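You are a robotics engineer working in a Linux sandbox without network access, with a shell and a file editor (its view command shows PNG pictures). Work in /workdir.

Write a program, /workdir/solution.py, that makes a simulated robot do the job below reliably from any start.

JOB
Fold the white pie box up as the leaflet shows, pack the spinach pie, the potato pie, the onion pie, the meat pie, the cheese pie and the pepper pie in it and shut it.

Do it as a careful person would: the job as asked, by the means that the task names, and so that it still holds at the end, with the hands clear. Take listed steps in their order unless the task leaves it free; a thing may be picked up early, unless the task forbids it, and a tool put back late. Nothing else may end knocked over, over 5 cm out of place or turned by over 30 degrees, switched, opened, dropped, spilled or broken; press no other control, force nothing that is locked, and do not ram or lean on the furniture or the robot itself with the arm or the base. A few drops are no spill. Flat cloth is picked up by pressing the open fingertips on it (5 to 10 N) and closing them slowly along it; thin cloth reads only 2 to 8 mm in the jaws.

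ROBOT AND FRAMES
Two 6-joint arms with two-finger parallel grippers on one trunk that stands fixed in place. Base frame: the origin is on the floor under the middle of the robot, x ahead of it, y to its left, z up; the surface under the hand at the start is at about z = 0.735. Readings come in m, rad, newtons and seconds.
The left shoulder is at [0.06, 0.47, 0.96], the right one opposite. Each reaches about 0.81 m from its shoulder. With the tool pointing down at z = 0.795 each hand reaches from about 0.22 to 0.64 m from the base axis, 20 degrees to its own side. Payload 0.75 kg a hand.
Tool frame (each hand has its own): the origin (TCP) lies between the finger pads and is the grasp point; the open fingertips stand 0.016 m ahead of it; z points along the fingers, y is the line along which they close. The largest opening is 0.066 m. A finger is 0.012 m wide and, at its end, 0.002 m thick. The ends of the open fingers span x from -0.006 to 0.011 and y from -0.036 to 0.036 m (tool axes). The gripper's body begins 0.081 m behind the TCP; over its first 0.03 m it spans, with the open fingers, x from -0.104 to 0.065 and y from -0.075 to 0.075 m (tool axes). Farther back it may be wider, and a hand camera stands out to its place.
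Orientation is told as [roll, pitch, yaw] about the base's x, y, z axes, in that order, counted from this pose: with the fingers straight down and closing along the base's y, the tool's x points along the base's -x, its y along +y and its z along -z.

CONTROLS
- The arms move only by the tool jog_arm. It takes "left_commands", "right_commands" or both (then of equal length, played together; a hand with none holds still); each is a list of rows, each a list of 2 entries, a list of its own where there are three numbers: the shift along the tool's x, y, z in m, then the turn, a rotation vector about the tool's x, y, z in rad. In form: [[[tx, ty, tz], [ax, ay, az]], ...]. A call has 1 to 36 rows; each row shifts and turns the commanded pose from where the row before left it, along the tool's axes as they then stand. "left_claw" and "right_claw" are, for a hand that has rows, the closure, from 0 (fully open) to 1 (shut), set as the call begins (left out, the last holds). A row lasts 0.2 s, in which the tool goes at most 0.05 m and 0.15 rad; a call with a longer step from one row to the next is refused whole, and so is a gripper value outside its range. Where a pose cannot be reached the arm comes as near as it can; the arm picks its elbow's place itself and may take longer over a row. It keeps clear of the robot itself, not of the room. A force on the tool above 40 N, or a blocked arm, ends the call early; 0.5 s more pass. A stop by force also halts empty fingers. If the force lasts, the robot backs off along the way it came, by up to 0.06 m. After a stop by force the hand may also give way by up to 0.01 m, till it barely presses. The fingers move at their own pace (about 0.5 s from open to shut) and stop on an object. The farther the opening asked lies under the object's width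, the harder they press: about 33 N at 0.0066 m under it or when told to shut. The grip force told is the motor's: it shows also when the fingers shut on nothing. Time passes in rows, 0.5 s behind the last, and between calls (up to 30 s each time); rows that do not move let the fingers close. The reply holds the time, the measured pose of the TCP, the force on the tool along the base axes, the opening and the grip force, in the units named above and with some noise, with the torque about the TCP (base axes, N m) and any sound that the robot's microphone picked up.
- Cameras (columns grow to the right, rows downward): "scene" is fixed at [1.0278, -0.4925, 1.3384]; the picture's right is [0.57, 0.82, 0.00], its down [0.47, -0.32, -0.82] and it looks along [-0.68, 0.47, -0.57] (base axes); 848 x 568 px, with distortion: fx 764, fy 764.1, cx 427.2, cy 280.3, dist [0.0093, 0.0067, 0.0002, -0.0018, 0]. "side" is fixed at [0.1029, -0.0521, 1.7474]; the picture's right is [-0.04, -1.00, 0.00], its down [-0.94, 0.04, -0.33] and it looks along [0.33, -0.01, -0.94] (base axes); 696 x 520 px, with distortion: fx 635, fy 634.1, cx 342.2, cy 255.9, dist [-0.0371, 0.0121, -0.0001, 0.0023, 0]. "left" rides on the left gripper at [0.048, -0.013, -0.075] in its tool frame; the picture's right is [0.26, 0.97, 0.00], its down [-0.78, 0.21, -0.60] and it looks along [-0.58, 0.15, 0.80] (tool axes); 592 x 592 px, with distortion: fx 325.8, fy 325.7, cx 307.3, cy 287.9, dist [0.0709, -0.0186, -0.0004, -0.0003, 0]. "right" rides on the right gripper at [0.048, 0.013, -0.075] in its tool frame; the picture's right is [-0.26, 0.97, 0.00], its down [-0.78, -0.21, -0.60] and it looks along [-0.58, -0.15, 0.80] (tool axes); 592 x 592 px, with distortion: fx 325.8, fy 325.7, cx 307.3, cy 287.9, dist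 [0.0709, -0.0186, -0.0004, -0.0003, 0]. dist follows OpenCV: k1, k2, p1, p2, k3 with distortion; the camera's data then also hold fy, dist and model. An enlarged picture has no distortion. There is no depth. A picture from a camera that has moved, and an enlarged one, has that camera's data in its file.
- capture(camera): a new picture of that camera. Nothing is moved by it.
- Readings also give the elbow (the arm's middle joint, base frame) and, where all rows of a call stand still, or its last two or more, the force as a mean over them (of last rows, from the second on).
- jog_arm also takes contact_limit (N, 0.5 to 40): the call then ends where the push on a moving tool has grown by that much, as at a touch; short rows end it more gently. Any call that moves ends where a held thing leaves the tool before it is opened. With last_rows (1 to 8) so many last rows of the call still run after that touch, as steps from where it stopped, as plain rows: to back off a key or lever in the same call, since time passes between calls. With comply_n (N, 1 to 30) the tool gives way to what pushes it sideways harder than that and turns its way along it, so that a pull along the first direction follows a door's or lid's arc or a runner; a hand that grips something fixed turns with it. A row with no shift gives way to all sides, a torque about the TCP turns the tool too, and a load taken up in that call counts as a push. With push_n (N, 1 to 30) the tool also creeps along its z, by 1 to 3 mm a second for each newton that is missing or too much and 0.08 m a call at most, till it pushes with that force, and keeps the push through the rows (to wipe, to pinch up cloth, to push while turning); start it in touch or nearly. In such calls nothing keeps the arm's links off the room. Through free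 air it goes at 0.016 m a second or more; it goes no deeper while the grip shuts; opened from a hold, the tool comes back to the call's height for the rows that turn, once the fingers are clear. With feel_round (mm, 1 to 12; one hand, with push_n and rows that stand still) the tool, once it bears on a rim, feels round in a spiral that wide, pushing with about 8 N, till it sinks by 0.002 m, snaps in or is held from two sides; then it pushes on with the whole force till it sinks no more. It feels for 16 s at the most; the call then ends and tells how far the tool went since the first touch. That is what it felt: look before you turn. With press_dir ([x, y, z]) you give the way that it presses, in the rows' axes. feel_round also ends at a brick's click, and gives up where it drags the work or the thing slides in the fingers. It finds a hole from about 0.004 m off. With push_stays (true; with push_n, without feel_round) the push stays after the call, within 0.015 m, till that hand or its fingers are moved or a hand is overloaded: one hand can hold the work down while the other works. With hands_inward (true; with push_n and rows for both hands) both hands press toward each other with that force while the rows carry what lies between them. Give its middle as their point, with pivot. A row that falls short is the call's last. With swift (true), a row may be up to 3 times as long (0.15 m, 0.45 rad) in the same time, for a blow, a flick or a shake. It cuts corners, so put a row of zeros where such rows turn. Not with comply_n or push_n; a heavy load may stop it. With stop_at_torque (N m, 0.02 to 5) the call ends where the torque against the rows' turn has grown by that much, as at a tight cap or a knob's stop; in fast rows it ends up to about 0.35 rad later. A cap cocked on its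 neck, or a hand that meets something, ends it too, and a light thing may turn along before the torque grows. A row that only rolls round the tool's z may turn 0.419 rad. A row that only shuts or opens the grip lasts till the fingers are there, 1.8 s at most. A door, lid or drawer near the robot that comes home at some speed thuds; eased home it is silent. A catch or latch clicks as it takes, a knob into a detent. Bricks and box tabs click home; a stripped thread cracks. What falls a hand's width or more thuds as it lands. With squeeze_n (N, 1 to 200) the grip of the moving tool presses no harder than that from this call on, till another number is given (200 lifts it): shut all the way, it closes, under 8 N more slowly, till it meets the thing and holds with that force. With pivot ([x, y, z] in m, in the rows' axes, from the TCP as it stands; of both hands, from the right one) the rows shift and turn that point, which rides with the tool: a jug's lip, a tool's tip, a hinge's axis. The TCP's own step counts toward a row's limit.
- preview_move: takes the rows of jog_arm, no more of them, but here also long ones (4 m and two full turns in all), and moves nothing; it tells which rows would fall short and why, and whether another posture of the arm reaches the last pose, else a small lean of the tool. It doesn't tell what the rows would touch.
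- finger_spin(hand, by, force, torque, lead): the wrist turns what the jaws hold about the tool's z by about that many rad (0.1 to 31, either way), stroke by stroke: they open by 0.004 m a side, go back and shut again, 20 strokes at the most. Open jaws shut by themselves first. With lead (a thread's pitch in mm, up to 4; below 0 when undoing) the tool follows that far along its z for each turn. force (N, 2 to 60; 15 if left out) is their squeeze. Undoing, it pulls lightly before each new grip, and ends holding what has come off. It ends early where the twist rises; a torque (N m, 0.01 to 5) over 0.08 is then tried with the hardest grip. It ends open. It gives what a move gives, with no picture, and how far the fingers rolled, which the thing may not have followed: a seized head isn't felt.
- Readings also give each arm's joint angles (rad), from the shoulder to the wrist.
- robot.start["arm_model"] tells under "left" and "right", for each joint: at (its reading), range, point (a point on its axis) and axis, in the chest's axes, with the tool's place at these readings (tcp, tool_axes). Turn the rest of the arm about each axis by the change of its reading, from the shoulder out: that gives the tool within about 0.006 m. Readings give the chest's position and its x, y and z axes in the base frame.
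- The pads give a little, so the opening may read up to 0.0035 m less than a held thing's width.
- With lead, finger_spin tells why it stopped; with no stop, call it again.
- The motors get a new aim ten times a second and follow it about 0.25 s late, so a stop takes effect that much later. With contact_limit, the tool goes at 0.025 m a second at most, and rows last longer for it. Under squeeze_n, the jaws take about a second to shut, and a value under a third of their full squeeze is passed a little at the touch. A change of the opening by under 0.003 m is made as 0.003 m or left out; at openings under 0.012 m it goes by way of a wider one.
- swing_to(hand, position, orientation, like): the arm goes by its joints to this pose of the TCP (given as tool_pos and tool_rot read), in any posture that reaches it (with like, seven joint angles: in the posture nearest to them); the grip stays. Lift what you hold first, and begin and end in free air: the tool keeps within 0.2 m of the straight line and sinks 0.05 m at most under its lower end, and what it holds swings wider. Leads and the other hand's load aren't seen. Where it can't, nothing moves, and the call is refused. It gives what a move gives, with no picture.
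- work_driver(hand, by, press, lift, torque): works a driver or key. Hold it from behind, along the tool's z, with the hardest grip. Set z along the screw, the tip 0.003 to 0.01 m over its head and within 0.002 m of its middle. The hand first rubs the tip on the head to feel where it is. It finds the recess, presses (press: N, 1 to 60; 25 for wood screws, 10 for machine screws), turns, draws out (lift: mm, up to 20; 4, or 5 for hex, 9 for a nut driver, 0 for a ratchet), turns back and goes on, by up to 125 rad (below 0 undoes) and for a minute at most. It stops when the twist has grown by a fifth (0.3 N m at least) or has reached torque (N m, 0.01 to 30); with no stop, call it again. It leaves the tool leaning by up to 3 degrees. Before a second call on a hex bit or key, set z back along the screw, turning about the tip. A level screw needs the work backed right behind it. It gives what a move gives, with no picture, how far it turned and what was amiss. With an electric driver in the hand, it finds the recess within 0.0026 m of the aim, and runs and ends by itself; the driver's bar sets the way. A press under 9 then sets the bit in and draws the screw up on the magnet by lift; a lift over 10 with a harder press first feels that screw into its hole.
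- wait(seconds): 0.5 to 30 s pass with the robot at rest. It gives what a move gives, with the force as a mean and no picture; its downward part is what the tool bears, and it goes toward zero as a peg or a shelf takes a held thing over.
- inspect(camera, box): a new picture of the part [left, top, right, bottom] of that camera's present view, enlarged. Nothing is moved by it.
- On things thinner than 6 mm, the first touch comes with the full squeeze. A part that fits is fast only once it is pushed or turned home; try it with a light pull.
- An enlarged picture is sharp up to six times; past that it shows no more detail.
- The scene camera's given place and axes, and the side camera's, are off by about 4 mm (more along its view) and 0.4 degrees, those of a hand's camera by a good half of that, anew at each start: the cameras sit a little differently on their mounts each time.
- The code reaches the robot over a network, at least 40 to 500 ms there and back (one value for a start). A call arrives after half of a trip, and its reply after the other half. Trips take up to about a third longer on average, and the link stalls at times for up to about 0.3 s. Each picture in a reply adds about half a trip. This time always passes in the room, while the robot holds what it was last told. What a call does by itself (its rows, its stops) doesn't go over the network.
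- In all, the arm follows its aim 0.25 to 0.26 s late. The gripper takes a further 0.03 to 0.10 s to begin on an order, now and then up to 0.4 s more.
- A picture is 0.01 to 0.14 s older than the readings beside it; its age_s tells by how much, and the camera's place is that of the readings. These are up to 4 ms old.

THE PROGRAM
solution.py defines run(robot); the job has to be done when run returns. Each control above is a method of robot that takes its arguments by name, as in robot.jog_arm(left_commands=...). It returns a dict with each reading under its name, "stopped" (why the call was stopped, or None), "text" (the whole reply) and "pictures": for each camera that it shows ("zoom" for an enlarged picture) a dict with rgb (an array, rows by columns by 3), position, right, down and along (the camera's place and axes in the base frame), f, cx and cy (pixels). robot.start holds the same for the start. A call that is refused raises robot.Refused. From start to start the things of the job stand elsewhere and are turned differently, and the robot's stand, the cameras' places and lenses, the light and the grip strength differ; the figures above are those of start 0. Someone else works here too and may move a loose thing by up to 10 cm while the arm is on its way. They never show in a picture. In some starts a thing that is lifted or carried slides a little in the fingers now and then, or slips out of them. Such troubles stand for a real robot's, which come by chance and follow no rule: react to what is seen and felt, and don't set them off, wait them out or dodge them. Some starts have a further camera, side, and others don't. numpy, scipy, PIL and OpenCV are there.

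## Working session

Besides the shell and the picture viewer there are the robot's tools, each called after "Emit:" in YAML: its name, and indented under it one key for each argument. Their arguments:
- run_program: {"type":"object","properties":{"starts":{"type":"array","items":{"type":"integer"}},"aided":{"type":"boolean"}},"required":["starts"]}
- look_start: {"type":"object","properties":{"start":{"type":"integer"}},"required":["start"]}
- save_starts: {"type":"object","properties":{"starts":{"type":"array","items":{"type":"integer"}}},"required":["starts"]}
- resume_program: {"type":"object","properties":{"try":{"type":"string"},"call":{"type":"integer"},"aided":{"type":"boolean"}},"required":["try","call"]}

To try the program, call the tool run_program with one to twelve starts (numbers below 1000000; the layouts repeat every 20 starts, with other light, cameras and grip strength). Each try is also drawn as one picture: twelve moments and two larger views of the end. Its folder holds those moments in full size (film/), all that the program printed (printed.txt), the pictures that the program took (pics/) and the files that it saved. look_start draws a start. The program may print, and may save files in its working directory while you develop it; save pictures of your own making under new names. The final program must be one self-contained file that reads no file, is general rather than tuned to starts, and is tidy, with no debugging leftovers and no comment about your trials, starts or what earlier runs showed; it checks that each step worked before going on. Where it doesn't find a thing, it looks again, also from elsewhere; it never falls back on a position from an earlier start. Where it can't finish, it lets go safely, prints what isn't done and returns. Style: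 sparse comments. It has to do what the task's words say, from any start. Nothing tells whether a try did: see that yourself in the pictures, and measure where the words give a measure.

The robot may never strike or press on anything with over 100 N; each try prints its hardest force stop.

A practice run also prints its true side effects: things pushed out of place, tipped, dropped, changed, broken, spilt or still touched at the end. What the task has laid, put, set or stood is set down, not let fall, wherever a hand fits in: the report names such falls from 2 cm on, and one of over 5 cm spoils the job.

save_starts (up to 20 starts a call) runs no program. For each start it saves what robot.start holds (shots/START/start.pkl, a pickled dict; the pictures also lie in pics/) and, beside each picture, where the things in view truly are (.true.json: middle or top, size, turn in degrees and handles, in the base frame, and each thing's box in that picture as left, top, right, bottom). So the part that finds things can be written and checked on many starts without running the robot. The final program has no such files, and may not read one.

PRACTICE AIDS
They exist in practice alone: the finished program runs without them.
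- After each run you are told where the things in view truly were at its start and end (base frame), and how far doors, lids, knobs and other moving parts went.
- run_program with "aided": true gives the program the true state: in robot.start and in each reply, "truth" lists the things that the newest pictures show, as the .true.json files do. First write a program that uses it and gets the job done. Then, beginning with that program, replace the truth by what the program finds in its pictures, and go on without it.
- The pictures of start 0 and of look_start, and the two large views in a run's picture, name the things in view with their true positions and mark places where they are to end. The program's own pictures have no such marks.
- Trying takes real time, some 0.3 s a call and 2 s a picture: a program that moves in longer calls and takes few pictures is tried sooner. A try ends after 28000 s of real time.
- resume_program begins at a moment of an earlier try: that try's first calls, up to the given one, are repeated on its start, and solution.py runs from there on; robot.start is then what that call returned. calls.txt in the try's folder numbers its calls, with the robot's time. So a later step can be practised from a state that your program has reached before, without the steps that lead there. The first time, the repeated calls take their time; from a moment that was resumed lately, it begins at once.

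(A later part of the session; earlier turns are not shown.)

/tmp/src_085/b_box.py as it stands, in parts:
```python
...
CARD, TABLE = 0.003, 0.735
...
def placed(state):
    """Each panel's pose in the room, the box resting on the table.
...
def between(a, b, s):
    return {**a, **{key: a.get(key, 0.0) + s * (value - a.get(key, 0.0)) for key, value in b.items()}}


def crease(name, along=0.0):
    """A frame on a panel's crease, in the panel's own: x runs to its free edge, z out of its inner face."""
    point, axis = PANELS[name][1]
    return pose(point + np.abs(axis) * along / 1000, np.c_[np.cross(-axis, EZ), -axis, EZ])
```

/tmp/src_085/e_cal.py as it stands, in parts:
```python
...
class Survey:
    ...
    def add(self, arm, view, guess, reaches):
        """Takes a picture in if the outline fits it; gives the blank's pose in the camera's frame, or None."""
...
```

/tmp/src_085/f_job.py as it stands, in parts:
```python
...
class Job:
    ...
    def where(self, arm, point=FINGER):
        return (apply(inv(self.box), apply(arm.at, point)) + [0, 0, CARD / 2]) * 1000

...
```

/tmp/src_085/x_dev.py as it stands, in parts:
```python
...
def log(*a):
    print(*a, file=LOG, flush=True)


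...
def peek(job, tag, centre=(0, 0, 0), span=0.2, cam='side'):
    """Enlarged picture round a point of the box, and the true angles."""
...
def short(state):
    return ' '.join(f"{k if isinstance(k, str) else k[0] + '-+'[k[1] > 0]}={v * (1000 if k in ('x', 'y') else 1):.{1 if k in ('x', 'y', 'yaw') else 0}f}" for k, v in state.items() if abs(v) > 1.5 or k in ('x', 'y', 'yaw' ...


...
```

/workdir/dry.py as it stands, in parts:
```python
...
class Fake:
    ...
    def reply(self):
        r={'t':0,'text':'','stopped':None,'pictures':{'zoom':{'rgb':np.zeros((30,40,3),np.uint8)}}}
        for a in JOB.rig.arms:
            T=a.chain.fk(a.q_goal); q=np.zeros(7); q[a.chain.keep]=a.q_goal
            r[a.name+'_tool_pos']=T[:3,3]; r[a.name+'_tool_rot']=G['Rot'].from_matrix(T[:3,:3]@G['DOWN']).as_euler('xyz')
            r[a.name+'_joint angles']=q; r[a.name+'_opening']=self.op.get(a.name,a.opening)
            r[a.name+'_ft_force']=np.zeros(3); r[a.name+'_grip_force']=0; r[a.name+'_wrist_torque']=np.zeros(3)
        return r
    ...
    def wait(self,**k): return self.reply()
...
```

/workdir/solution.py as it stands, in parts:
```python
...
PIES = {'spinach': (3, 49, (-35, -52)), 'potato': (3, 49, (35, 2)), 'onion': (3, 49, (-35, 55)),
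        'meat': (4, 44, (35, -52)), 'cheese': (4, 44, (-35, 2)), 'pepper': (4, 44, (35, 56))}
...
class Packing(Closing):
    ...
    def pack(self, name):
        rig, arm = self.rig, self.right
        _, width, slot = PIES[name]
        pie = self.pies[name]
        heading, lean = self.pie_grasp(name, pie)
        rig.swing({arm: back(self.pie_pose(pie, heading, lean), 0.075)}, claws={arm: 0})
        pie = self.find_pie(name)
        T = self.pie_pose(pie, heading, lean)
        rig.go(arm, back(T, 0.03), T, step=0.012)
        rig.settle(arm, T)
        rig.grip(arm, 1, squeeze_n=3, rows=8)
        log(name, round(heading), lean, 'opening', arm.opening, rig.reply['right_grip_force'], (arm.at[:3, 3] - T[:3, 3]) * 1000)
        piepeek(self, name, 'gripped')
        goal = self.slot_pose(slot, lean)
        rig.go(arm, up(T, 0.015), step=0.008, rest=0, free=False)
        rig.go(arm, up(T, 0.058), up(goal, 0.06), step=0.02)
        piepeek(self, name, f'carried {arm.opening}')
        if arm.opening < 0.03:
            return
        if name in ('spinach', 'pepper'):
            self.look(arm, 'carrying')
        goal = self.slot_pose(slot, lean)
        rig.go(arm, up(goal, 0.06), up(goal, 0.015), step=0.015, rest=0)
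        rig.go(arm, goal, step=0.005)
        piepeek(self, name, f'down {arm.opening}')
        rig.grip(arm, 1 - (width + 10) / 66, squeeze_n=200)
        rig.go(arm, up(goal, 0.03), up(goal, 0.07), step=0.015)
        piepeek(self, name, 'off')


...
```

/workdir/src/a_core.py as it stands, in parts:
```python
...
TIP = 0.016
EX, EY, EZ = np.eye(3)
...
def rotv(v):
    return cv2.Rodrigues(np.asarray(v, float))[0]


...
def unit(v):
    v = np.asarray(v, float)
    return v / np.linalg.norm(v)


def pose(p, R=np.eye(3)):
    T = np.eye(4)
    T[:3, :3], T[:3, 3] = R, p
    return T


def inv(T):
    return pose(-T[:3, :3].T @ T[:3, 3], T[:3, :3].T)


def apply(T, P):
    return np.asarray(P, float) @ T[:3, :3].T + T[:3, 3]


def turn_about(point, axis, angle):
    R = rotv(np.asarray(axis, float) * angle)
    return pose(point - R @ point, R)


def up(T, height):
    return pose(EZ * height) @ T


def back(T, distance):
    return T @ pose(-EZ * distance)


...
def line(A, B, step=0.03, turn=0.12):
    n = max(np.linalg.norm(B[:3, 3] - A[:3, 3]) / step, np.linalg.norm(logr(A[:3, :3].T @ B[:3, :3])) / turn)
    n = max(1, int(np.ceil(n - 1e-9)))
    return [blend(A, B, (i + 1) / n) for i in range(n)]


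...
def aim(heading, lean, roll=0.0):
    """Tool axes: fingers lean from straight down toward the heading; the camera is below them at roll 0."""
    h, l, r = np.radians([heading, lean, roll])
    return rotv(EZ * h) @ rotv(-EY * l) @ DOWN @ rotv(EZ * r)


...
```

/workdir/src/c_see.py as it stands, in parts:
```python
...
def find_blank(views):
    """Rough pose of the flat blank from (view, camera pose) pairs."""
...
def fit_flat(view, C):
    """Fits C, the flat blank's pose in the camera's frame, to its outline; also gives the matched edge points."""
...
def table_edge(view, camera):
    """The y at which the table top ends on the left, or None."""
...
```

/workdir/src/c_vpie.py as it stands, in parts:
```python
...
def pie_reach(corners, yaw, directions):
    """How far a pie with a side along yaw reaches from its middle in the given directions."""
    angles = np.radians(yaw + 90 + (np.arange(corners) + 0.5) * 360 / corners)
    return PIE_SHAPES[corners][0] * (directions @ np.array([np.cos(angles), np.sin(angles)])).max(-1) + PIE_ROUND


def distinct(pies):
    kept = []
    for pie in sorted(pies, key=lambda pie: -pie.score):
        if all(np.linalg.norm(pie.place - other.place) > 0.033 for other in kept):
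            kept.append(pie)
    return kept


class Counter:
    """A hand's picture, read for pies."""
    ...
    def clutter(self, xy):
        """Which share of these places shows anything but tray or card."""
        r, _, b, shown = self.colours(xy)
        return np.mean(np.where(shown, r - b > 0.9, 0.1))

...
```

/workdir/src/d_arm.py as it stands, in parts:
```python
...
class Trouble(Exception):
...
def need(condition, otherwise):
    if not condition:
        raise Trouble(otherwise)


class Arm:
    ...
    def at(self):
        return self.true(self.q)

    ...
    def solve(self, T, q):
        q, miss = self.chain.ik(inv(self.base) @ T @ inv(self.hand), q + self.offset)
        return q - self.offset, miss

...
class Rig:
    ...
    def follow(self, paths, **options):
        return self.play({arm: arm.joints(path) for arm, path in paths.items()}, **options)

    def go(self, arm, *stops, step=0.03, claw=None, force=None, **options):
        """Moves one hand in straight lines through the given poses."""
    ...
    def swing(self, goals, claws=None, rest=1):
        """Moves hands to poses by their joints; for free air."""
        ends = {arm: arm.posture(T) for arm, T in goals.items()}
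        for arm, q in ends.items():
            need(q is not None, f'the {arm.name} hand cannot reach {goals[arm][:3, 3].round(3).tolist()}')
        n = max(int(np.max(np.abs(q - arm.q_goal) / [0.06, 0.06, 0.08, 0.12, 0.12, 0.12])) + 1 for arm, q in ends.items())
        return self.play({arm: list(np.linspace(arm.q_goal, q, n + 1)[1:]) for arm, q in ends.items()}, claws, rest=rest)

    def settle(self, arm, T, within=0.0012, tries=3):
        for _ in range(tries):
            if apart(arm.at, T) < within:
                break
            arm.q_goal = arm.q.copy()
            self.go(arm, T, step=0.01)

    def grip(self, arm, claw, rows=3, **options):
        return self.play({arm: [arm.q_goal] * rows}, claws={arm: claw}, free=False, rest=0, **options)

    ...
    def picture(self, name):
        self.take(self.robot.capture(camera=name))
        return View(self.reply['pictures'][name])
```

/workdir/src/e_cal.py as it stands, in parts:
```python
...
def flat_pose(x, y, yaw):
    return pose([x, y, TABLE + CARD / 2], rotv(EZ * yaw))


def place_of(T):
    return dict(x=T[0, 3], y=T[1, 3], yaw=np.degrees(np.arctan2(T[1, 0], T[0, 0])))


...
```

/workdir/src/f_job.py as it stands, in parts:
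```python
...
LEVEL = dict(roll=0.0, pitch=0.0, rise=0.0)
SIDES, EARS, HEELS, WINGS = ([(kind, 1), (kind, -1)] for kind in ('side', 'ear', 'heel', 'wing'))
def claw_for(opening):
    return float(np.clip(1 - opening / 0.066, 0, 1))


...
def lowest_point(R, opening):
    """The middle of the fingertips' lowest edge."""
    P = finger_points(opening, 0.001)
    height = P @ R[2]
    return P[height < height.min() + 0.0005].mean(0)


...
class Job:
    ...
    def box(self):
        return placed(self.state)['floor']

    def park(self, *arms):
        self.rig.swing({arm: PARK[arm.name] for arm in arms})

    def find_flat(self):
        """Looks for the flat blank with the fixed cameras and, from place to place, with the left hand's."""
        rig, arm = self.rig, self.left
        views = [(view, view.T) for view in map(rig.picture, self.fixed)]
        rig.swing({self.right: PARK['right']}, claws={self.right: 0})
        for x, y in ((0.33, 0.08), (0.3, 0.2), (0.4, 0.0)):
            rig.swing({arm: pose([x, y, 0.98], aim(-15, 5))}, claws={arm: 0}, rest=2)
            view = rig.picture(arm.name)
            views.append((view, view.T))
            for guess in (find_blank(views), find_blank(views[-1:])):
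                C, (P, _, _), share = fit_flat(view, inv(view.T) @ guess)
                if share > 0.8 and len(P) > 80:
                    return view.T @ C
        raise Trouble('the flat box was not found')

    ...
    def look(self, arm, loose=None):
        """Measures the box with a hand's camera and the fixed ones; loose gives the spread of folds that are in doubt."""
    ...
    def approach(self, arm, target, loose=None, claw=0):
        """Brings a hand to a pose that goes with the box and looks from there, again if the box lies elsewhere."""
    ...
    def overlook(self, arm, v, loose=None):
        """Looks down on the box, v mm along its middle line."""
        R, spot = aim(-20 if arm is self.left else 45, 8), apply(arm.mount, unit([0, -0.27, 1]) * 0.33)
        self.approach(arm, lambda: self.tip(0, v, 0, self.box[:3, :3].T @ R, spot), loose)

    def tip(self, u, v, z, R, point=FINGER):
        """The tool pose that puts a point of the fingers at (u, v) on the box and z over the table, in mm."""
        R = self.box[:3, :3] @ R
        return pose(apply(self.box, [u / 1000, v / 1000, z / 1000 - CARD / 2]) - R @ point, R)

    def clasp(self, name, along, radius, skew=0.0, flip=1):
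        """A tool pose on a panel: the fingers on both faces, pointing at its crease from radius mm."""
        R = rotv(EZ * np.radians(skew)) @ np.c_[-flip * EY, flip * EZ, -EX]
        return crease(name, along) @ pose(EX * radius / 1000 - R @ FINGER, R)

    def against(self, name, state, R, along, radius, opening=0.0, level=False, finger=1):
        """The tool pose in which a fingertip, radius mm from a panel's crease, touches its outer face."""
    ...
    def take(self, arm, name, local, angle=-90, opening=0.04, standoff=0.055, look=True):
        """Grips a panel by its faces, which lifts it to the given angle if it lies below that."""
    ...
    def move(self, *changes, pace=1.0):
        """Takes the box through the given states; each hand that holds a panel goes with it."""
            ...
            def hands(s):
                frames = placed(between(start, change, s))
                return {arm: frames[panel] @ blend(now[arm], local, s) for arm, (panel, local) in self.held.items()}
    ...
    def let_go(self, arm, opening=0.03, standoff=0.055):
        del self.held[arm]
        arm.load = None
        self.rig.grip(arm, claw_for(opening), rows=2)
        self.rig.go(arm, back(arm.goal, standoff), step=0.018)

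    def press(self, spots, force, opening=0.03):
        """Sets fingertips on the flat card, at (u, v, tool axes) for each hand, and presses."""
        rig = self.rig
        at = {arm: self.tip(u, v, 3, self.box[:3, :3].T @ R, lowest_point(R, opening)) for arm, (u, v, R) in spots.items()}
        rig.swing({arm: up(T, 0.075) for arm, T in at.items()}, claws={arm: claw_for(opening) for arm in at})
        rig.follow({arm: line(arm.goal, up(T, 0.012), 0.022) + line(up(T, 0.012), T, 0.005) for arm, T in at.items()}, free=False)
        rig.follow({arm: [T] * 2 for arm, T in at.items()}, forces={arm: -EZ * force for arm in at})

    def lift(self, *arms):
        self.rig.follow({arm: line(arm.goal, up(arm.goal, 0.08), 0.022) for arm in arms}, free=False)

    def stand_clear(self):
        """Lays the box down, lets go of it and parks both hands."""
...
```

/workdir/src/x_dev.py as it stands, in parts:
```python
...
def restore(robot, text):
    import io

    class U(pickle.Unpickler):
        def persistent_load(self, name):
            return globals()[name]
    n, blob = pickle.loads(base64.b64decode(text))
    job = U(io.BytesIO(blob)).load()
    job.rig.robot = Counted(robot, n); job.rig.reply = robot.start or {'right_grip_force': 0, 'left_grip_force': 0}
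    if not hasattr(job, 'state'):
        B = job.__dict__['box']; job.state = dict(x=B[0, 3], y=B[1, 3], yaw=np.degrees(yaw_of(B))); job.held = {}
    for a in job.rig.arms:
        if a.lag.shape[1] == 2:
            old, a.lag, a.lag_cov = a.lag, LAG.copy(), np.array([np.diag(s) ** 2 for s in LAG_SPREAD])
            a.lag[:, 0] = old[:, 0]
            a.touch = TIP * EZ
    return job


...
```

```bash
cd /workdir && python3 - <<'E'
def sub(path,a,b,count=1):
    s=open(path).read(); assert a in s,(path,a); open(path,'w').write(s.replace(a,b,count))
p='src/f_job.py'
sub(p,'''                    if survey.add(arm, view, survey.blank if views else find_blank([(view, arm.camera)])) or \\
                            survey.add(arm, view, find_blank([(view, arm.camera)]) if views else survey.blank):
                        views.append(view)
                        log(arm.name, round(survey.solve(), 2), short(place_of(survey.blank)))  # dev
                        survey.solve()
''','''                    if survey.add(arm, view, survey.blank) or survey.add(arm, view, find_blank([(view, arm.camera)])):
                        views.append(view)
                        survey.solve()
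            log(arm.name, len(views), short(place_of(survey.blank)))  # dev
''')
sub(p,"return view.T @ C","return guess")
sub(p,"C, (P, _, _), share = fit_flat(view, inv(view.T) @ guess)","_, (P, _, _), share = fit_flat(view, inv(view.T) @ guess)")
E
cat > src/g_fold.py <<'E'


STATION = dict(x=0.41, y=0.055, yaw=0.0, **LEVEL)
WALL = ('side', -1)
# A crease keeps this share of the angle that it is folded to.
KEPT = 0.575
HANGING, STRAIGHT = dict(back=5.5, lid=5.5, lip=2), dict(back=0, lid=0, lip=0)


class Folding(Job):
    """The leaflet's steps up to the rolled front."""

    def drag(self, x, y):
        """Slides the flat blank square to a new place under the fingertips of both hands."""
        spots = {self.right: (-40, -130, aim(50, 15)), self.left: (30, 170, aim(-35, 10))}
        self.press(spots, 7)
        local = {arm: apply(inv(self.box), arm.goal[:3, 3]) for arm in spots}
        goal = flat_pose(x, y, 0)
        way = line(self.box, goal, 0.014, 0.045)
        pull = 3 * unit(goal[:3, 3] - self.box[:3, 3] + 1e-9) - 7 * EZ
        self.rig.follow({arm: [pose(apply(B, local[arm]), spots[arm][2]) for B in way] for arm in spots},
                        forces={arm: pull for arm in spots})
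        self.state.update(place_of(goal))
        self.lift(*spots)

    def find_table_edge(self):
        arm = self.left
        for x, y in ((0.36, 0.33), (0.33, 0.41), (0.4, 0.27)):
            self.rig.swing({arm: pose([x, y, 0.95], aim(10, 5))}, claws={arm: 0})
            edge = table_edge(self.rig.picture(arm.name), arm.camera)
            if edge is not None:
                log('edge', edge)  # dev
                return edge
        raise Trouble('the edge of the table was not found')

    def take_lip(self):
        """Slides the lip out over the edge of the table, where the left hand can grip it."""
        rig, arm = self.rig, self.left
        y = self.find_table_edge() - 0.322
        self.overlook(arm, 100)
        for _ in range(4):
            self.drag(STATION['x'], y)
            self.park(self.right)
            self.approach(arm, lambda: self.tip(0, 270, 130, aim(-90, 10)), claw=0)
            if abs(self.state['x'] - STATION['x']) < 0.025 and abs(self.state['y'] - y) < 0.005 and abs(self.state['yaw']) < 3.5:
                break
        else:
            raise Trouble('the box would not slide to the edge of the table')
        rig.swing({arm: self.tip(0, 390, 90, aim(-90, 65, -90))}, claws={arm: claw_for(0.04)}, rest=0)
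        self.take(arm, 'lip', self.clasp('lip', 0, 11, flip=-1), angle=12, look=False)
        self.move(HANGING)

    def raise_far_side(self):
        arm, name, tilted = self.right, ('side', 1), {**STATION, **STRAIGHT}
        self.move(dict(STATION, x=0.43, roll=15), dict(tilted, x=0.425, roll=30), dict(x=0.345, roll=75))
        self.take(arm, name, self.clasp(name, -70, 22, -17, 1), angle=12, opening=0.052)
        self.move({**tilted, name: 60, 'x': 0.35, 'roll': 75}, {name: 146, 'x': 0.413, 'roll': 40})
        peek(self, 'folded', (50, 0, 0), 0.2)  # dev
        self.rig.robot.wait(seconds=4)
        self.move({name: 146 * KEPT, 'x': 0.373, 'roll': 62})
        self.let_go(arm)
        self.rig.swing({arm: pose([0.33, -0.2, 0.98], aim(40, 10))})
        self.move(dict(x=0.425, roll=30), {**STATION, **HANGING, 'x': 0.42})

    def raise_near_side(self):
        arm, tilted = self.right, {**STATION, **STRAIGHT, 'x': 0.42}
        self.move(dict(tilted, roll=-30), dict(roll=-58))
        self.take(arm, WALL, self.clasp(WALL, -74, 27, 20, -1), angle=12, opening=0.052)
        self.move({**tilted, WALL: 60, 'roll': -30}, {**STATION, **HANGING, WALL: 110, 'x': 0.39}, {WALL: 144, 'x': 0.375})
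        peek(self, 'folded', (-50, 0, 0), 0.2)  # dev
        self.rig.robot.wait(seconds=4)
        self.move({**STATION, WALL: 146 * KEPT})

    def raise_sides(self):
        left, right = self.left, self.right
        low = [name for name in SIDES if self.state[name] < 65]
        if low:
            self.take_lip()
            if ('side', 1) in low:
                self.raise_far_side()
            self.move({**STATION, **HANGING}) if WALL not in low else self.raise_near_side()
            self.let_go(left, 0.02, 0.06)
            self.state.update(STRAIGHT)
            self.lift(left)
            if right in self.held:
                self.let_go(right)
            self.park(right)
            self.overlook(left, 50, dict.fromkeys(low, 30))
        need(min(self.state[name] for name in SIDES) > 65, 'a side does not stand')

    def take_wall(self, arm, opening=0.04):
        """Grips the near side as a handle for the box."""
        local = self.clasp(WALL, 52, 18, -28, 1) if arm is self.left else self.clasp(WALL, 62, 18, 25, -1)
        self.take(arm, WALL, local, angle=82, opening=opening)

    def fetch(self, arm, x, y):
        """Brings the box back by its near side if it has strayed from a place."""
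        if np.hypot(self.state['x'] - x, self.state['y'] - y) > 0.03 or abs(self.state['yaw']) > 9:
            self.take_wall(arm, 0.03)
            self.move(dict(STATION, x=x, y=y))
            self.let_go(arm, 0.025)
            self.overlook(arm, 30, {WALL: 8})

    def push_ear(self, arm, name, R, to, radius):
        """A fingertip folds an ear past upright, so that it springs back to upright."""
        rig, side, path = self.rig, ('side', name[1]), []
        for angle in np.linspace(self.state[name] - 18, to, 18):
            state = {**self.state, name: angle, side: self.state[side] - 4 * max(0, angle - 90) / 75}
            path.append(self.against(name, state, self.box[:3, :3] @ R, name[1] * 108.5, radius, level=True))
        rig.swing({arm: up(path[0], 0.06)}, claws={arm: 1}, rest=0)
        rig.go(arm, path[0], step=0.02, rest=0)
        rig.follow({arm: path}, free=False)
        peek(self, f'{name}', (60 * name[1], 100 if name[0] == 'heel' else -100, 0), 0.13)  # dev
        rig.robot.wait(seconds=4)
        rig.follow({arm: path[:-10:-1] + line(path[-9], up(path[-9], 0.06), 0.02)}, free=False)
        self.state[name] = to * KEPT

    def square(self, arm, name, R):
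        """Pushes a side that leans out back upright."""
        end = self.against(name, {**self.state, name: 97}, self.box[:3, :3] @ R, -70, 22, level=True)
        start = pose(self.box[:3, 0] * name[1] * 0.028) @ end
        self.rig.go(arm, up(start, 0.05), start, step=0.025, rest=0)
        self.rig.go(arm, end, step=0.006, free=False)
        self.rig.go(arm, start, up(start, 0.05), step=0.02, free=False, rest=0)
        self.state[name] = 82

    def fold_heels(self):
        left, right = self.left, self.right
        self.fetch(left, STATION['x'], STATION['y'])
        low = [name for name in HEELS if self.state[name] < 80]
        if low:
            self.rig.swing({left: self.tip(20, 170, 110, aim(-60, 22))}, rest=0)
            self.press({right: (0, -30, aim(88, 38))}, 9, 0.066)
            for name in low:
                self.approach(left, lambda: self.tip(20 * name[1], 170, 110, aim(-60, 15)), {**dict.fromkeys(SIDES, 6), ('heel', 1): 6})
                self.push_ear(left, name, aim(-60 if name[1] > 0 else -85, 22), 165, 33)
            self.lift(right)
            self.park(right)
            self.state[WALL] -= 10 * (('heel', -1) in low)
            self.overlook(left, 50, {**dict.fromkeys(SIDES, 10), **dict.fromkeys(low, 30)})
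        need(min(self.state[name] for name in HEELS) > 80, 'a back ear is not folded in')

    def fold_ears(self):
        left, right = self.left, self.right
        self.fetch(left, STATION['x'], STATION['y'])
        low = [name for name in EARS if self.state[name] < 70]
        if low:
            self.press({left: (0, 35, aim(-90, 35))}, 9, 0.066)
            for name in low:
                self.approach(right, lambda: self.tip(0, -160, 110, aim(65, 15)), {**dict.fromkeys(SIDES, 6), ('ear', 1): 6})
                if name[1] > 0:
                    self.push_ear(right, name, aim(70, 28), 142, 37)
                    self.square(right, ('side', 1), aim(70, 28))
                else:
                    self.push_ear(right, name, aim(85, 20), 142, 35)
                    self.state[WALL] = max(self.state[WALL], 75)
            self.lift(left)
            self.park(left)
            self.overlook(right, -40, {**dict.fromkeys(SIDES, 8), **dict.fromkeys(low, 30)})
        need(min(self.state[name] for name in EARS) > 70, 'a front ear is not folded in')

    def raise_front(self):
        """The left hand tips the box by its near side, so that the right one can grip the front and fold it up."""
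        right, station = self.right, dict(STATION, y=0.08)
        self.move({**station, 'roll': -25, WALL: 88})
        self.take(right, 'inner', self.clasp('inner', -50, 17, 5, 1), angle=35, standoff=0.045)
        self.move({**station, WALL: 91, 'front': 50, 'top': 0, 'inner': 5}, dict(front=88, inner=0))
        self.rig.robot.wait(seconds=3)
        self.move(dict(front=55))
        self.let_go(right, 0.03, 0.04)
        self.state.update(front=42, inner=5)
        peek(self, 'front up', (-50, -100, 0), 0.2)  # dev

    def roll_front(self):
        """One finger pushes the front upright and over; then both fingers come down astride it."""
        rig, arm, left = self.rig, self.right, self.left
        fresh = self.state['top'] + self.state['inner'] < 40

        def push(front, bend, lean, radius):
            R = self.box[:3, :3] @ aim(90, lean, 90)
            if fresh:
                return self.against('inner', {**self.state, 'front': front, 'top': bend * 0.75, 'inner': bend * 0.25}, R, -45, radius, 0.04)
            return self.against('front', {**self.state, 'front': front}, R, -45, radius + 13, 0.04)
        rig.follow({left: [left.goal] * 2}, forces={left: -8 * EZ})
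        front = self.state['front'] + 10
        start = pose(self.box[:3, :3] @ [0, -0.015, 0]) @ push(front - 6, 0, 40, 21)
        rig.go(arm, pose([0, -0.02, 0.05]) @ start, start, claw=claw_for(0.04))
        path = [push(angle, 0, 40 - 5 * s, 21 + 2 * s) for angle, s in np.linspace((front, 0), (90, 1), 7)]
        path += [push(90, bend, 35 - bend / 3, 23 + bend / 60) for bend in (15, 30, 45, 60) if fresh]
        rig.follow({arm: path + line(path[-1], self.tip(-48, -85, 50 if fresh else 36, aim(0, 3)), 0.006, 0.08)}, free=False)
        peek(self, 'over', (-30, -100, 0), 0.15)  # dev
        rig.go(arm, self.tip(-48, -86, 9, aim(0, 18)), step=0.006, free=False)
        rig.go(arm, self.tip(-48, -93.1, 9, aim(0, 18)), step=0.003, claw=1, squeeze_n=40, free=False, rest=4)
        self.pinch_roll()
        self.state.update({'front': 90, 'top': 66, 'inner': 114, **dict.fromkeys(EARS + SIDES, 90)})

    def pinch_roll(self):
        """A hard pinch lays the inner wall against the front; a light one then lets it slide."""
        rig, arm = self.rig, self.right
        opening = rig.shut(arm, squeeze_n=40)
        peek(self, f'pinch {arm.opening}', (-30, -100, 0), 0.15)  # dev
        need(0.006 < opening < 0.0115, 'the front did not roll over')
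        rig.grip(arm, claw_for(0.013), rows=1)
        rig.grip(arm, 1, squeeze_n=12, rows=7)

    def click_tabs(self):
        """The left hand presses the roll down while the right one keeps it together; gives whether it clicked."""
        rig, left, right = self.rig, self.left, self.right
        self.approach(left, lambda: self.tip(45, 40, 60, aim(-90, 25)), {'top': 5, 'inner': 5})
        R = aim(-90, 69, -90)
        end = lowest_point(R, 0)
        rig.go(left, self.tip(40, 10, 110, aim(-90, 50), end), claw=1)
        rig.swing({left: self.tip(40, -30, 100, R, end)})
        clicks = 0
        for v in (-98, -95, -101):
            ridge = self.tip(40, v, 48, R, end)
            rig.go(left, up(ridge, 0.03), up(ridge, 0.012), step=0.01)
            rig.settle(left, up(ridge, 0.008))
            rig.go(left, up(ridge, -0.004), step=0.003, free=False)
            clicks += rig.reply['text'].count('click')
            for force in (8, 15, 21, 27, 33, 33):
                if clicks < 2:
                    rig.follow({left: [left.goal], right: [right.goal]}, forces={left: -force * EZ, right: -12 * EZ}, rest=3)
                    clicks += rig.reply['text'].count('click')
                    peek(self, f'push {force} {right.opening} {where(self, right)} {where(self, left, end)}', (40, -95, 30), 0.08)  # dev
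            rig.go(left, up(ridge, 0.03), free=False, rest=0)
            if clicks >= 2:
                break
            rig.go(right, right.goal, free=False)
            self.pinch_roll()
        rig.go(left, self.tip(40, -30, 110, R, end), free=False)
        return clicks >= 2

    def close_front(self):
        rig, left, right = self.rig, self.left, self.right
        if self.state['front'] < 84 or self.state['top'] + self.state['inner'] < 165:
            rig.swing({right: self.tip(-55, -200, 120, aim(95, 30, 90))}, rest=0)
            self.take_wall(left)
            if self.state['front'] < 30:
                self.raise_front()
            else:
                self.move({**STATION, 'y': 0.08, WALL: 91})
            self.roll_front()
            self.let_go(left, 0.025, 0.04)
            clicked = self.click_tabs()
            rig.go(right, pose([0, -self.state['y'], 0.001]) @ right.goal, step=0.015, free=False)
            self.state.update(y=0.0, top=80, inner=100)
            rig.grip(right, 0.6, squeeze_n=200)
            rig.go(right, back(right.goal, 0.05))
            self.park(right)
            self.overlook(left, 20, {'front': 5 if clicked else 20})
        need(self.state['front'] > 84 and self.state['top'] + self.state['inner'] > 165, 'the front does not stay rolled')
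E
cat > src/h_lid.py <<'E'


PACKING = dict(x=0.39, y=-0.01)
# The strokes that lay a flap over: the opening in mm, the hand's tilt and the force on the standing finger.
FLAT = ((55, 22, 21), (45, 30, 21), (35, 35, 20), (25, 33, 17), (16, 24, 15), (16, 8, 13))
PARTLY = FLAT[:3] + ((29, 35, 18),)
# For each of the lid's flaps: where the box is held while it is bent and the grip that bends it,
# the grip and the strokes that crease it, the angle at which it then rests and the least that will do.
Flap = namedtuple('Flap', 'x bending creasing strokes rest least')
FLAPS = {('wing', -1): Flap(0.44, (288, 19, -68, -1), (240, 20, -15, 1), FLAT, 97, 86),
         ('wing', 1): Flap(0.39, (288, 19, 68, 1), (235, 20, -18, -1), FLAT, 97, 86),
         'lip': Flap(0.40, (0, 17, 0, -1), (0, 20, 0, 1), PARTLY, 71, 63)}
# The left fingertips' radius on the lid and their lean, by the angle between lid and table.
BEHIND = np.array([(45, 165, 80), (100, 135, 70), (135, 105, 50), (156, 105, 38), (166, 105, 35), (181, 105, 28)])


class Closing(Folding):
    """The leaflet's steps on the lid."""

    def bend_flaps(self, names):
        """The right hand tips the lid up off the table, and the left one grips its flaps and bends them."""
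        left = self.left
        self.move(dict(STATION, x=0.44, y=0.0, pitch=-16, back=-2, lid=-1))
        for name in names:
            self.move(dict(x=FLAPS[name].x, y=0.0, yaw=0.0, roll=0.0, pitch=-16))
            self.take(left, name, self.clasp(name, *FLAPS[name].bending), angle=5, opening=0.045, standoff=0.06)
            self.move({name: 108}, pace=1.5)
            self.rig.robot.wait(seconds=2)
            self.move({name: 63}, pace=1.5)
            self.let_go(left, 0.02, 0.06)
            self.state[name] = 57
        self.rig.swing({left: self.tip(0, 250, 120, aim(-90, 30))}, claws={left: 0.3})

    def crease_flap(self, name):
        """One finger stands on the lid while the other closes over the flap and lays it flat."""
        rig, arm, flap = self.rig, self.left, FLAPS[name]

        def stand(opening, tilt):
            anchor = min(42, 57.5 - 35 * np.cos(np.radians(self.state[name])))
            R = (placed({**self.state, name: 90 + tilt})[name] @ self.clasp(name, *flap.creasing))[:3, :3]
            spot = apply(placed(self.state)['lid'] @ crease(name, flap.creasing[0]), [-anchor / 1000, 0, CARD / 2])
            return pose(spot - R @ lowest_point(R, opening / 1000), R)
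        self.approach(arm, lambda: up(stand(66, 15), 0.06))
        rig.go(arm, up(stand(66, 15), 0.04), up(stand(66, 15), 0.008), step=0.012)
        rig.go(arm, stand(66, 15), step=0.004, free=False)
        inward = -(placed(self.state)['lid'] @ crease(name))[:3, 0]
        rig.go(arm, arm.goal, force=-20 * EZ, rest=2)
        for opening, tilt, force in flap.strokes:
            rig.go(arm, stand(opening, tilt), step=0.008, claw=1 - opening / 66, force=2 * inward - force * EZ)
        peek(self, 'flat', (0, 200, 0), 0.2)  # dev
        rig.robot.wait(seconds=4)
        rig.go(arm, arm.goal, force=-5 * EZ)
        rig.go(arm, up(stand(50, 10), 0.01), up(stand(50, 10), 0.06), claw=claw_for(0.05), free=False)
        self.state[name] = flap.rest
        self.overlook(arm, 230, {name: 20})

    def fold_flaps(self):
        left, right = self.left, self.right
        low = [name for name, flap in FLAPS.items() if self.state[name] < flap.least]
        if low:
            self.rig.swing({left: self.tip(0, 250, 220, aim(-90, 30))}, claws={left: 0.3})
            self.take_wall(right)
            flat = [name for name in low if self.state[name] < 42]
            if flat:
                self.bend_flaps(flat)
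            self.move(dict(STATION, back=0, lid=0, **PACKING))
            self.overlook(left, 230, dict.fromkeys(flat, 20))
            for name in low:
                for _ in range(3):
                    if 42 < self.state[name] < FLAPS[name].least:
                        self.crease_flap(name)
            self.let_go(right, 0.04, 0.06)
        need(all(self.state[name] > flap.least for name, flap in FLAPS.items()), 'a flap of the lid does not stand')

    def behind(self, state, radius, lean):
        return self.against('lid', state, rotv(EZ * np.radians(state['yaw'])) @ aim(-90, lean), 0, radius, 0.04, finger=0)

    def push_lid(self, start, *stops, count=6, **options):
        """The left fingertips push the lid from behind; a stop is a change of state, their radius and their lean."""
        path = []
        for change, *end in stops:
            for s in np.linspace(0, 1, count + 1)[1:]:
                path.append(self.behind(between(self.state, change, s), *(np.array(start) * (1 - s) + s * np.array(end))))
            self.state, start = between(self.state, change, 1), end
        self.rig.follow({self.left: path}, free=False, **options)

    def raise_lid(self):
        """Lifts the lid by its near wing, then pushes the back upright from under it."""
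        rig, left, right, wing = self.rig, self.left, self.right, ('wing', -1)
        self.fetch(right, **PACKING)
        self.press({right: (20, -38, aim(88, 21))}, 10, 0.066)
        if self.state['back'] < 17:
            self.take(left, wing, self.clasp(wing, 250, 18, -40, 1))
            self.move(dict(back=73, lid=6), pace=1.2)
            rig.robot.wait(seconds=2)
            self.move(dict(back=36, lid=2), pace=1.5)
            self.let_go(left, 0.025, 0.05)
            self.state.update(back=23, lid=0)
        self.approach(left, lambda: self.tip(0, 400, 220, aim(-90, 55)), {'back': 10}, claw=0.4)
        need(self.state['back'] + self.state['lid'] > 15, 'the lid does not stay off the table')
        under = up(self.behind(self.state, 160, 75), -0.012)
        rig.swing({left: pose(EY * 0.08) @ under})
        rig.go(left, under)
        self.push_lid((160, 75), (dict(back=72, lid=10), 110, 80), (dict(back=92, lid=10), 60, 70))
        peek(self, 'up', (0, 100, 50), 0.25)  # dev
        rig.robot.wait(seconds=4)
        self.push_lid((60, 70), (dict(back=72, lid=8), 80, 80), (dict(back=45, lid=4), 100, 85), count=4)
        rig.go(left, pose(EY * 0.1) @ left.goal)
        self.lift(right)
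        self.state.update(back=48, lid=2)
        self.overlook(right, 30, {'back': 15})
        need(self.state['back'] > 32, 'the back does not stand')

    def lower_lid(self, *lids, **options):
        for lid in lids:
            start, end = ([np.interp(angle, BEHIND[:, 0], column) for column in BEHIND.T[1:]]
                          for angle in (self.state['back'] + self.state['lid'], 90 + lid))
            self.push_lid(start, (dict(back=90, lid=lid), *end), **options)

    def tuck_lid(self):
        """The left hand lowers the lid while the right one holds the front and leads the lip in behind it."""
        rig, left, right = self.rig, self.left, self.right

        def horn(lean=45):
            return turn_about(apply(self.box, [0, -0.092, 0.040]), self.box[:3, 0], np.radians(lean - 45)) @ self.tip(0, -92, 37, aim(90, 45, 90))

        def behind(gap):
            radius, lean = (np.interp(self.state['back'] + self.state['lid'], BEHIND[:, 0], column) for column in BEHIND.T[1:])
            return self.behind({**self.state, 'back': self.state['back'] - gap}, radius, lean)
        rig.swing({left: behind(20)}, claws={left: 0.4})
        self.approach(right, lambda: back(horn(), 0.06), {'back': 6}, claw=claw_for(0.036))
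        rig.go(right, back(horn(), 0.025), horn(), step=0.012)
        rig.settle(right, horn())
        rig.grip(right, 1, squeeze_n=6, rows=4)
        need(0.009 < rig.shut(right, squeeze_n=6) < 0.021, 'the right hand got no hold of the front')
        rig.go(left, behind(8))
        self.state['back'] -= 8
        self.lower_lid(*[lid for lid in (10, 45) if lid > self.state['lid']], 66)
        peek(self, f'up {right.opening}', (0, 0, 50), 0.2)  # dev
        rig.go(right, horn(33), horn(20), step=0.008, free=False)
        self.lower_lid(76, 82, count=3, forces={left: -4 * EZ})
        peek(self, 'lid 82', (0, -60, 50), 0.12)  # dev
        rig.go(right, horn(33), horn(), step=0.008, free=False)
        self.lower_lid(87, count=3, forces={left: -4 * EZ})
        rig.grip(right, claw_for(right.opening + 0.004), squeeze_n=200)
        rig.go(right, up(back(right.goal, 0.04), 0.005), step=0.01, free=False)
        self.state['lip'] = 88

    def press_lid(self):
        rig, left = self.rig, self.left
        self.lower_lid(91, count=3, forces={left: -14 * EZ})
        rig.robot.wait(seconds=10)
        peek(self, 'pressed', (0, -60, 50), 0.12)  # dev
        rig.go(left, left.goal, force=-3 * EZ)
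        rig.go(left, up(left.goal, 0.03), step=0.01, free=False)
        peek(self, 'off', (0, 0, 50), 0.2)  # dev

    def shut(self):
        rig, left, right = self.rig, self.left, self.right
        if self.state['back'] + self.state['lid'] < 170:
            self.fetch(right, **PACKING)
            self.tuck_lid()
        else:
            self.approach(left, lambda: up(self.behind(self.state, 105, 28), 0.06), claw=0.4)
            rig.go(left, self.behind(self.state, 105, 28), step=0.01)
        self.press_lid()
        self.park(left)
        self.overlook(right, 0, {'back': 3, 'lid': 4})
        need(self.state['back'] + self.state['lid'] > 179, 'the lid does not stay down')
E
cat > src/i_pack.py <<'E'


# The pies' places (u, v) in the box, the farthest first so that no pie is carried over another.
PLACES = np.array([(-35, 56), (35, 56), (-35, 0), (35, 1), (35, -52), (-35, -54)]) / 1000
PIE_GRIP = np.array([0.0031, 0.0, TIP - 0.005])
# Where the right hand looks for pies.
SWEEP = ((0.46, -0.28), (0.35, -0.28), (0.57, -0.28), (0.4, -0.15))


def pie_pose(place, foot, heading, lean):
    """The tool pose round a pie, the fingertips just over its foot."""
    R = aim(heading, lean)
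    T = pose(np.r_[place, foot] - R @ PIE_GRIP, R)
    return up(T, foot + 0.0015 - apply(T, lowest_point(R, 0.05))[2])


def grip_offset(pie, heading):
    """From a pie's middle to the middle between the jaws, along the line on which they close."""
    across = rotv(EZ * np.radians(heading))[:2, 1]
    return (pie_reach(pie.corners, pie.yaw, across) - pie_reach(pie.corners, pie.yaw, -across)) / 2 * across


class Packing(Closing):
    def in_box(self, place):
        return apply(inv(self.box), np.r_[place, PIE_FOOT])[:2]

    def slot_of(self, pie):
        """The number of the place in the box at which a pie lies, or None."""
        distances = np.linalg.norm((PLACES - self.in_box(pie.place)) * [0.6, 1], axis=1)
        return distances.argmin() if distances.min() < 0.012 else None

    def slot_pose(self, slot, lean):
        return pie_pose(apply(self.box, np.r_[PLACES[slot], 0])[:2], TABLE + CARD + 0.001, self.state['yaw'] + 90, lean)

    def pies_near(self, place, half):
        return Counter(self.rig.picture('right'), self.right.camera).pies(place, half)

    def look_for_pies(self, place):
        arm, R = self.right, aim(80 if place[0] > 0.33 else 40, 6)
        spot = apply(arm.mount, unit([0, -0.36, 1]) * 0.28)
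        self.rig.swing({arm: pose(np.r_[place, PIE_FOOT] - R @ spot, R)}, claws={arm: 0})
        return self.pies_near(place, 0.2)

    def pies_in_box(self):
        self.overlook(self.right, 0, {'back': 6})
        pies = [pie for pie in self.pies_near(self.box[:2, 3], 0.11) if (np.abs(self.in_box(pie.place)) < 0.085).all()]
        log_pies(self, 'in box', pies)  # dev
        return pies

    def loose_pies(self, count, last):
        """Looks for so many pies outside the box, first where they were last seen."""
        pies = []
        for place in ([np.mean([pie.place for pie in last], 0)] if last else []) + list(SWEEP):
            with suppress(Trouble):
                pies = distinct(pies + [pie for pie in self.look_for_pies(place) if (np.abs(self.in_box(pie.place)) > 0.1).any()])
            if sum(pie.score > 0.72 for pie in pies) >= count:
                break
        log_pies(self, 'loose', pies)  # dev
        return pies[:count]

    def pie_grasp(self, pie, slot):
        """The heading and lean with which the right hand reaches both a pie and its place, and has room for its fingers."""
        arm, options = self.right, []

        def strain(T):
            q, miss = arm.solve(T, np.array([0.5, 0.8, 1.3, 0.0, 0.9, 0.0]))
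            return 1e4 * miss + 200 * max(0, q[1] - 1.05) + 100 * max(0, 0.45 - q[4]) + 4 * abs(q[5] + 0.8)
        leans = {lean: strain(self.slot_pose(slot, lean)) + lean for lean in (8, 14, 20, 26)}
        for turn in range(0, 360, 60 if pie.corners == 3 else 90):
            heading = (pie.yaw + turn + 180) % 360 - 180
            if -60 < heading < 150:
                middle = pie.place + grip_offset(pie, heading)
                spots = np.array(list(product(np.arange(-8, 9, 2), np.r_[-44:-31:2, 32:45:2]))) / 1000
                spots = middle + spots @ rotv(EZ * np.radians(heading))[:2, :2].T
                walls = np.mean([0.085 < np.abs(self.in_box(spot)).max() < 0.105 for spot in spots[::5]])
                crowding = 250 * (pie.counter.clutter(spots[None]) + walls)
                options += [(cost + crowding + strain(pie_pose(middle, PIE_FOOT, heading, lean)), heading, lean) for lean, cost in leans.items()]
        return min(options)[1:]

    def pick(self, pie, slot):
        """Grips a pie, following it if it has been moved; gives the tool's lean."""
        rig, arm = self.rig, self.right
        heading, lean = self.pie_grasp(pie, slot)

        def target():
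            return pie_pose(pie.place + grip_offset(pie, heading), PIE_FOOT, heading, lean)
        rig.swing({arm: back(target(), 0.075)}, claws={arm: 0})
        for standoff in (0.075, 0.04):
            rig.go(arm, back(target(), standoff), step=0.015)
            seen = Counter(rig.picture(arm.name), arm.camera).fit(pie.place)
            log_pies(self, f'close {heading:.0f} {lean}', [seen])  # dev
            need(seen.score > 0.55 and seen.corners == pie.corners and np.linalg.norm(seen.place - pie.place) < 0.011, 'a pie has moved')
            step = 360 / pie.corners / (2 if pie.corners == 3 else 1)
            heading, pie = heading + (seen.yaw - heading + step / 2) % step - step / 2, seen
        T = target()
        rig.go(arm, back(T, 0.025), T, step=0.01)
        rig.settle(arm, T)
        rig.grip(arm, 1, squeeze_n=3, rows=6)
        for _ in range(4):
            if rig.shut(arm, squeeze_n=3) < 0.048:
                break
            rig.go(arm, up(arm.goal, 0.0015), free=False)
        log('gripped', arm.opening, rig.reply['right_grip_force'], (arm.at[:3, 3] - T[:3, 3]) * 1000)  # dev
        need(0.033 < arm.opening < 0.052, 'the right hand got no hold of a pie')
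        arm.load = 'pie'
        return lean

    def set_down(self, goal):
        rig, arm = self.rig, self.right
        rig.go(arm, up(goal, 0.015), step=0.015, rest=0)
        rig.go(arm, goal, step=0.005)
        peek(self, f'down {arm.opening}', (0, 0, 0), 0.13)  # dev
        arm.load = None
        rig.grip(arm, claw_for(arm.opening + 0.017), squeeze_n=200)
        rig.go(arm, up(goal, 0.03), up(goal, 0.07), step=0.015)

    def pack(self, pie, slot):
        rig, arm = self.rig, self.right
        lean = self.pick(pie, slot)
        start = arm.goal
        try:
            rig.go(arm, up(start, 0.015), step=0.008, rest=0, free=False)
            over = up(self.slot_pose(slot, lean), 0.058)
            outside = pose(self.box[:3, 1] * min(0, -0.135 - PLACES[slot, 1])) @ over
            stops = [up(start, 0.038), outside] if start[1, 3] < outside[1, 3] - 0.03 else [up(start, 0.058)]
            rig.go(arm, *stops, over, step=0.02)
            self.look(arm)
            rig.go(arm, up(self.slot_pose(slot, lean), 0.058), step=0.015, rest=0)
        except Trouble:
            if arm.load:
                rig.go(arm, up(start, 0.06), step=0.02, rest=0)
                self.set_down(start)
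            raise
        self.set_down(self.slot_pose(slot, lean))

    def pack_pies(self):
        loose, misses = [], 0
        while misses < 5:
            inside = self.pies_in_box()
            if len(inside) >= len(PIES):
                return
            self.fetch(self.right, **PACKING)
            strays = [pie for pie in inside if self.slot_of(pie) is None]
            loose = self.loose_pies(len(PIES) - len(inside), loose) if not strays or misses > 2 else []
            need(strays or loose, 'a pie was not found')
            pie = min(loose or strays, key=lambda pie: list(PIES).index(pie.name))
            others = np.array([self.in_box(other.place) for other in inside if other is not pie] + [[1, 1]])
            room = [min(np.abs((others - place) / [0.06, 0.048]).max(1).min(), 0.9) for place in PLACES]
            try:
                self.pack(pie, int(np.argmax(room)))
                loose = [other for other in loose if other is not pie]
            except Trouble as trouble:
                log('TROUBLE', trouble)  # dev
                misses += 1
                self.rig.grip(self.right, 0, squeeze_n=200)
                self.lift(self.right)
        raise Trouble('a pie could not be packed')

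    def stages(self):
        """What is to be done in turn, and the folds that are in doubt after a failed attempt."""
        return (('measuring the flat box', self.calibrate, None),
                ('folding the sides up', self.raise_sides, SIDES),
                ('folding the back ears in', self.fold_heels, SIDES + HEELS),
                ('folding the front ears in', self.fold_ears, SIDES + EARS),
                ('rolling the front', self.close_front, [WALL, 'front', 'top', 'inner']),
                ('folding the flaps of the lid', self.fold_flaps, list(FLAPS)),
                ('raising the back and the lid', self.raise_lid, ['back']),
                ('packing the pies', self.pack_pies, ['back']),
                ('shutting the lid', self.shut, ['back', 'lid']))

    def achieve(self, act, doubtful):
        """Tries a stage up to four times; gives None, or what kept it from working."""
        for attempt in range(4):
            try:
                if attempt and doubtful:
                    self.overlook(self.left, 40, dict.fromkeys(doubtful, 35))
                    self.park(self.left)
                return act()
            except Trouble as trouble:
                log('TROUBLE', trouble)  # dev
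                reason = str(trouble)
                self.stand_clear()
        return reason


def run(robot):
    job = Packing(robot)
    stages = job.stages()
    for number, (_, act, doubtful) in enumerate(stages):
        reason = job.achieve(act, doubtful)
        if reason:
            print(f'Stopped, as {reason}. Not done: {", ".join(name for name, _, _ in stages[number:])}.')
            return
    job.park(job.left, job.right)
    print('The box is folded, packed and shut.')
E
```

```text
(no output)
```

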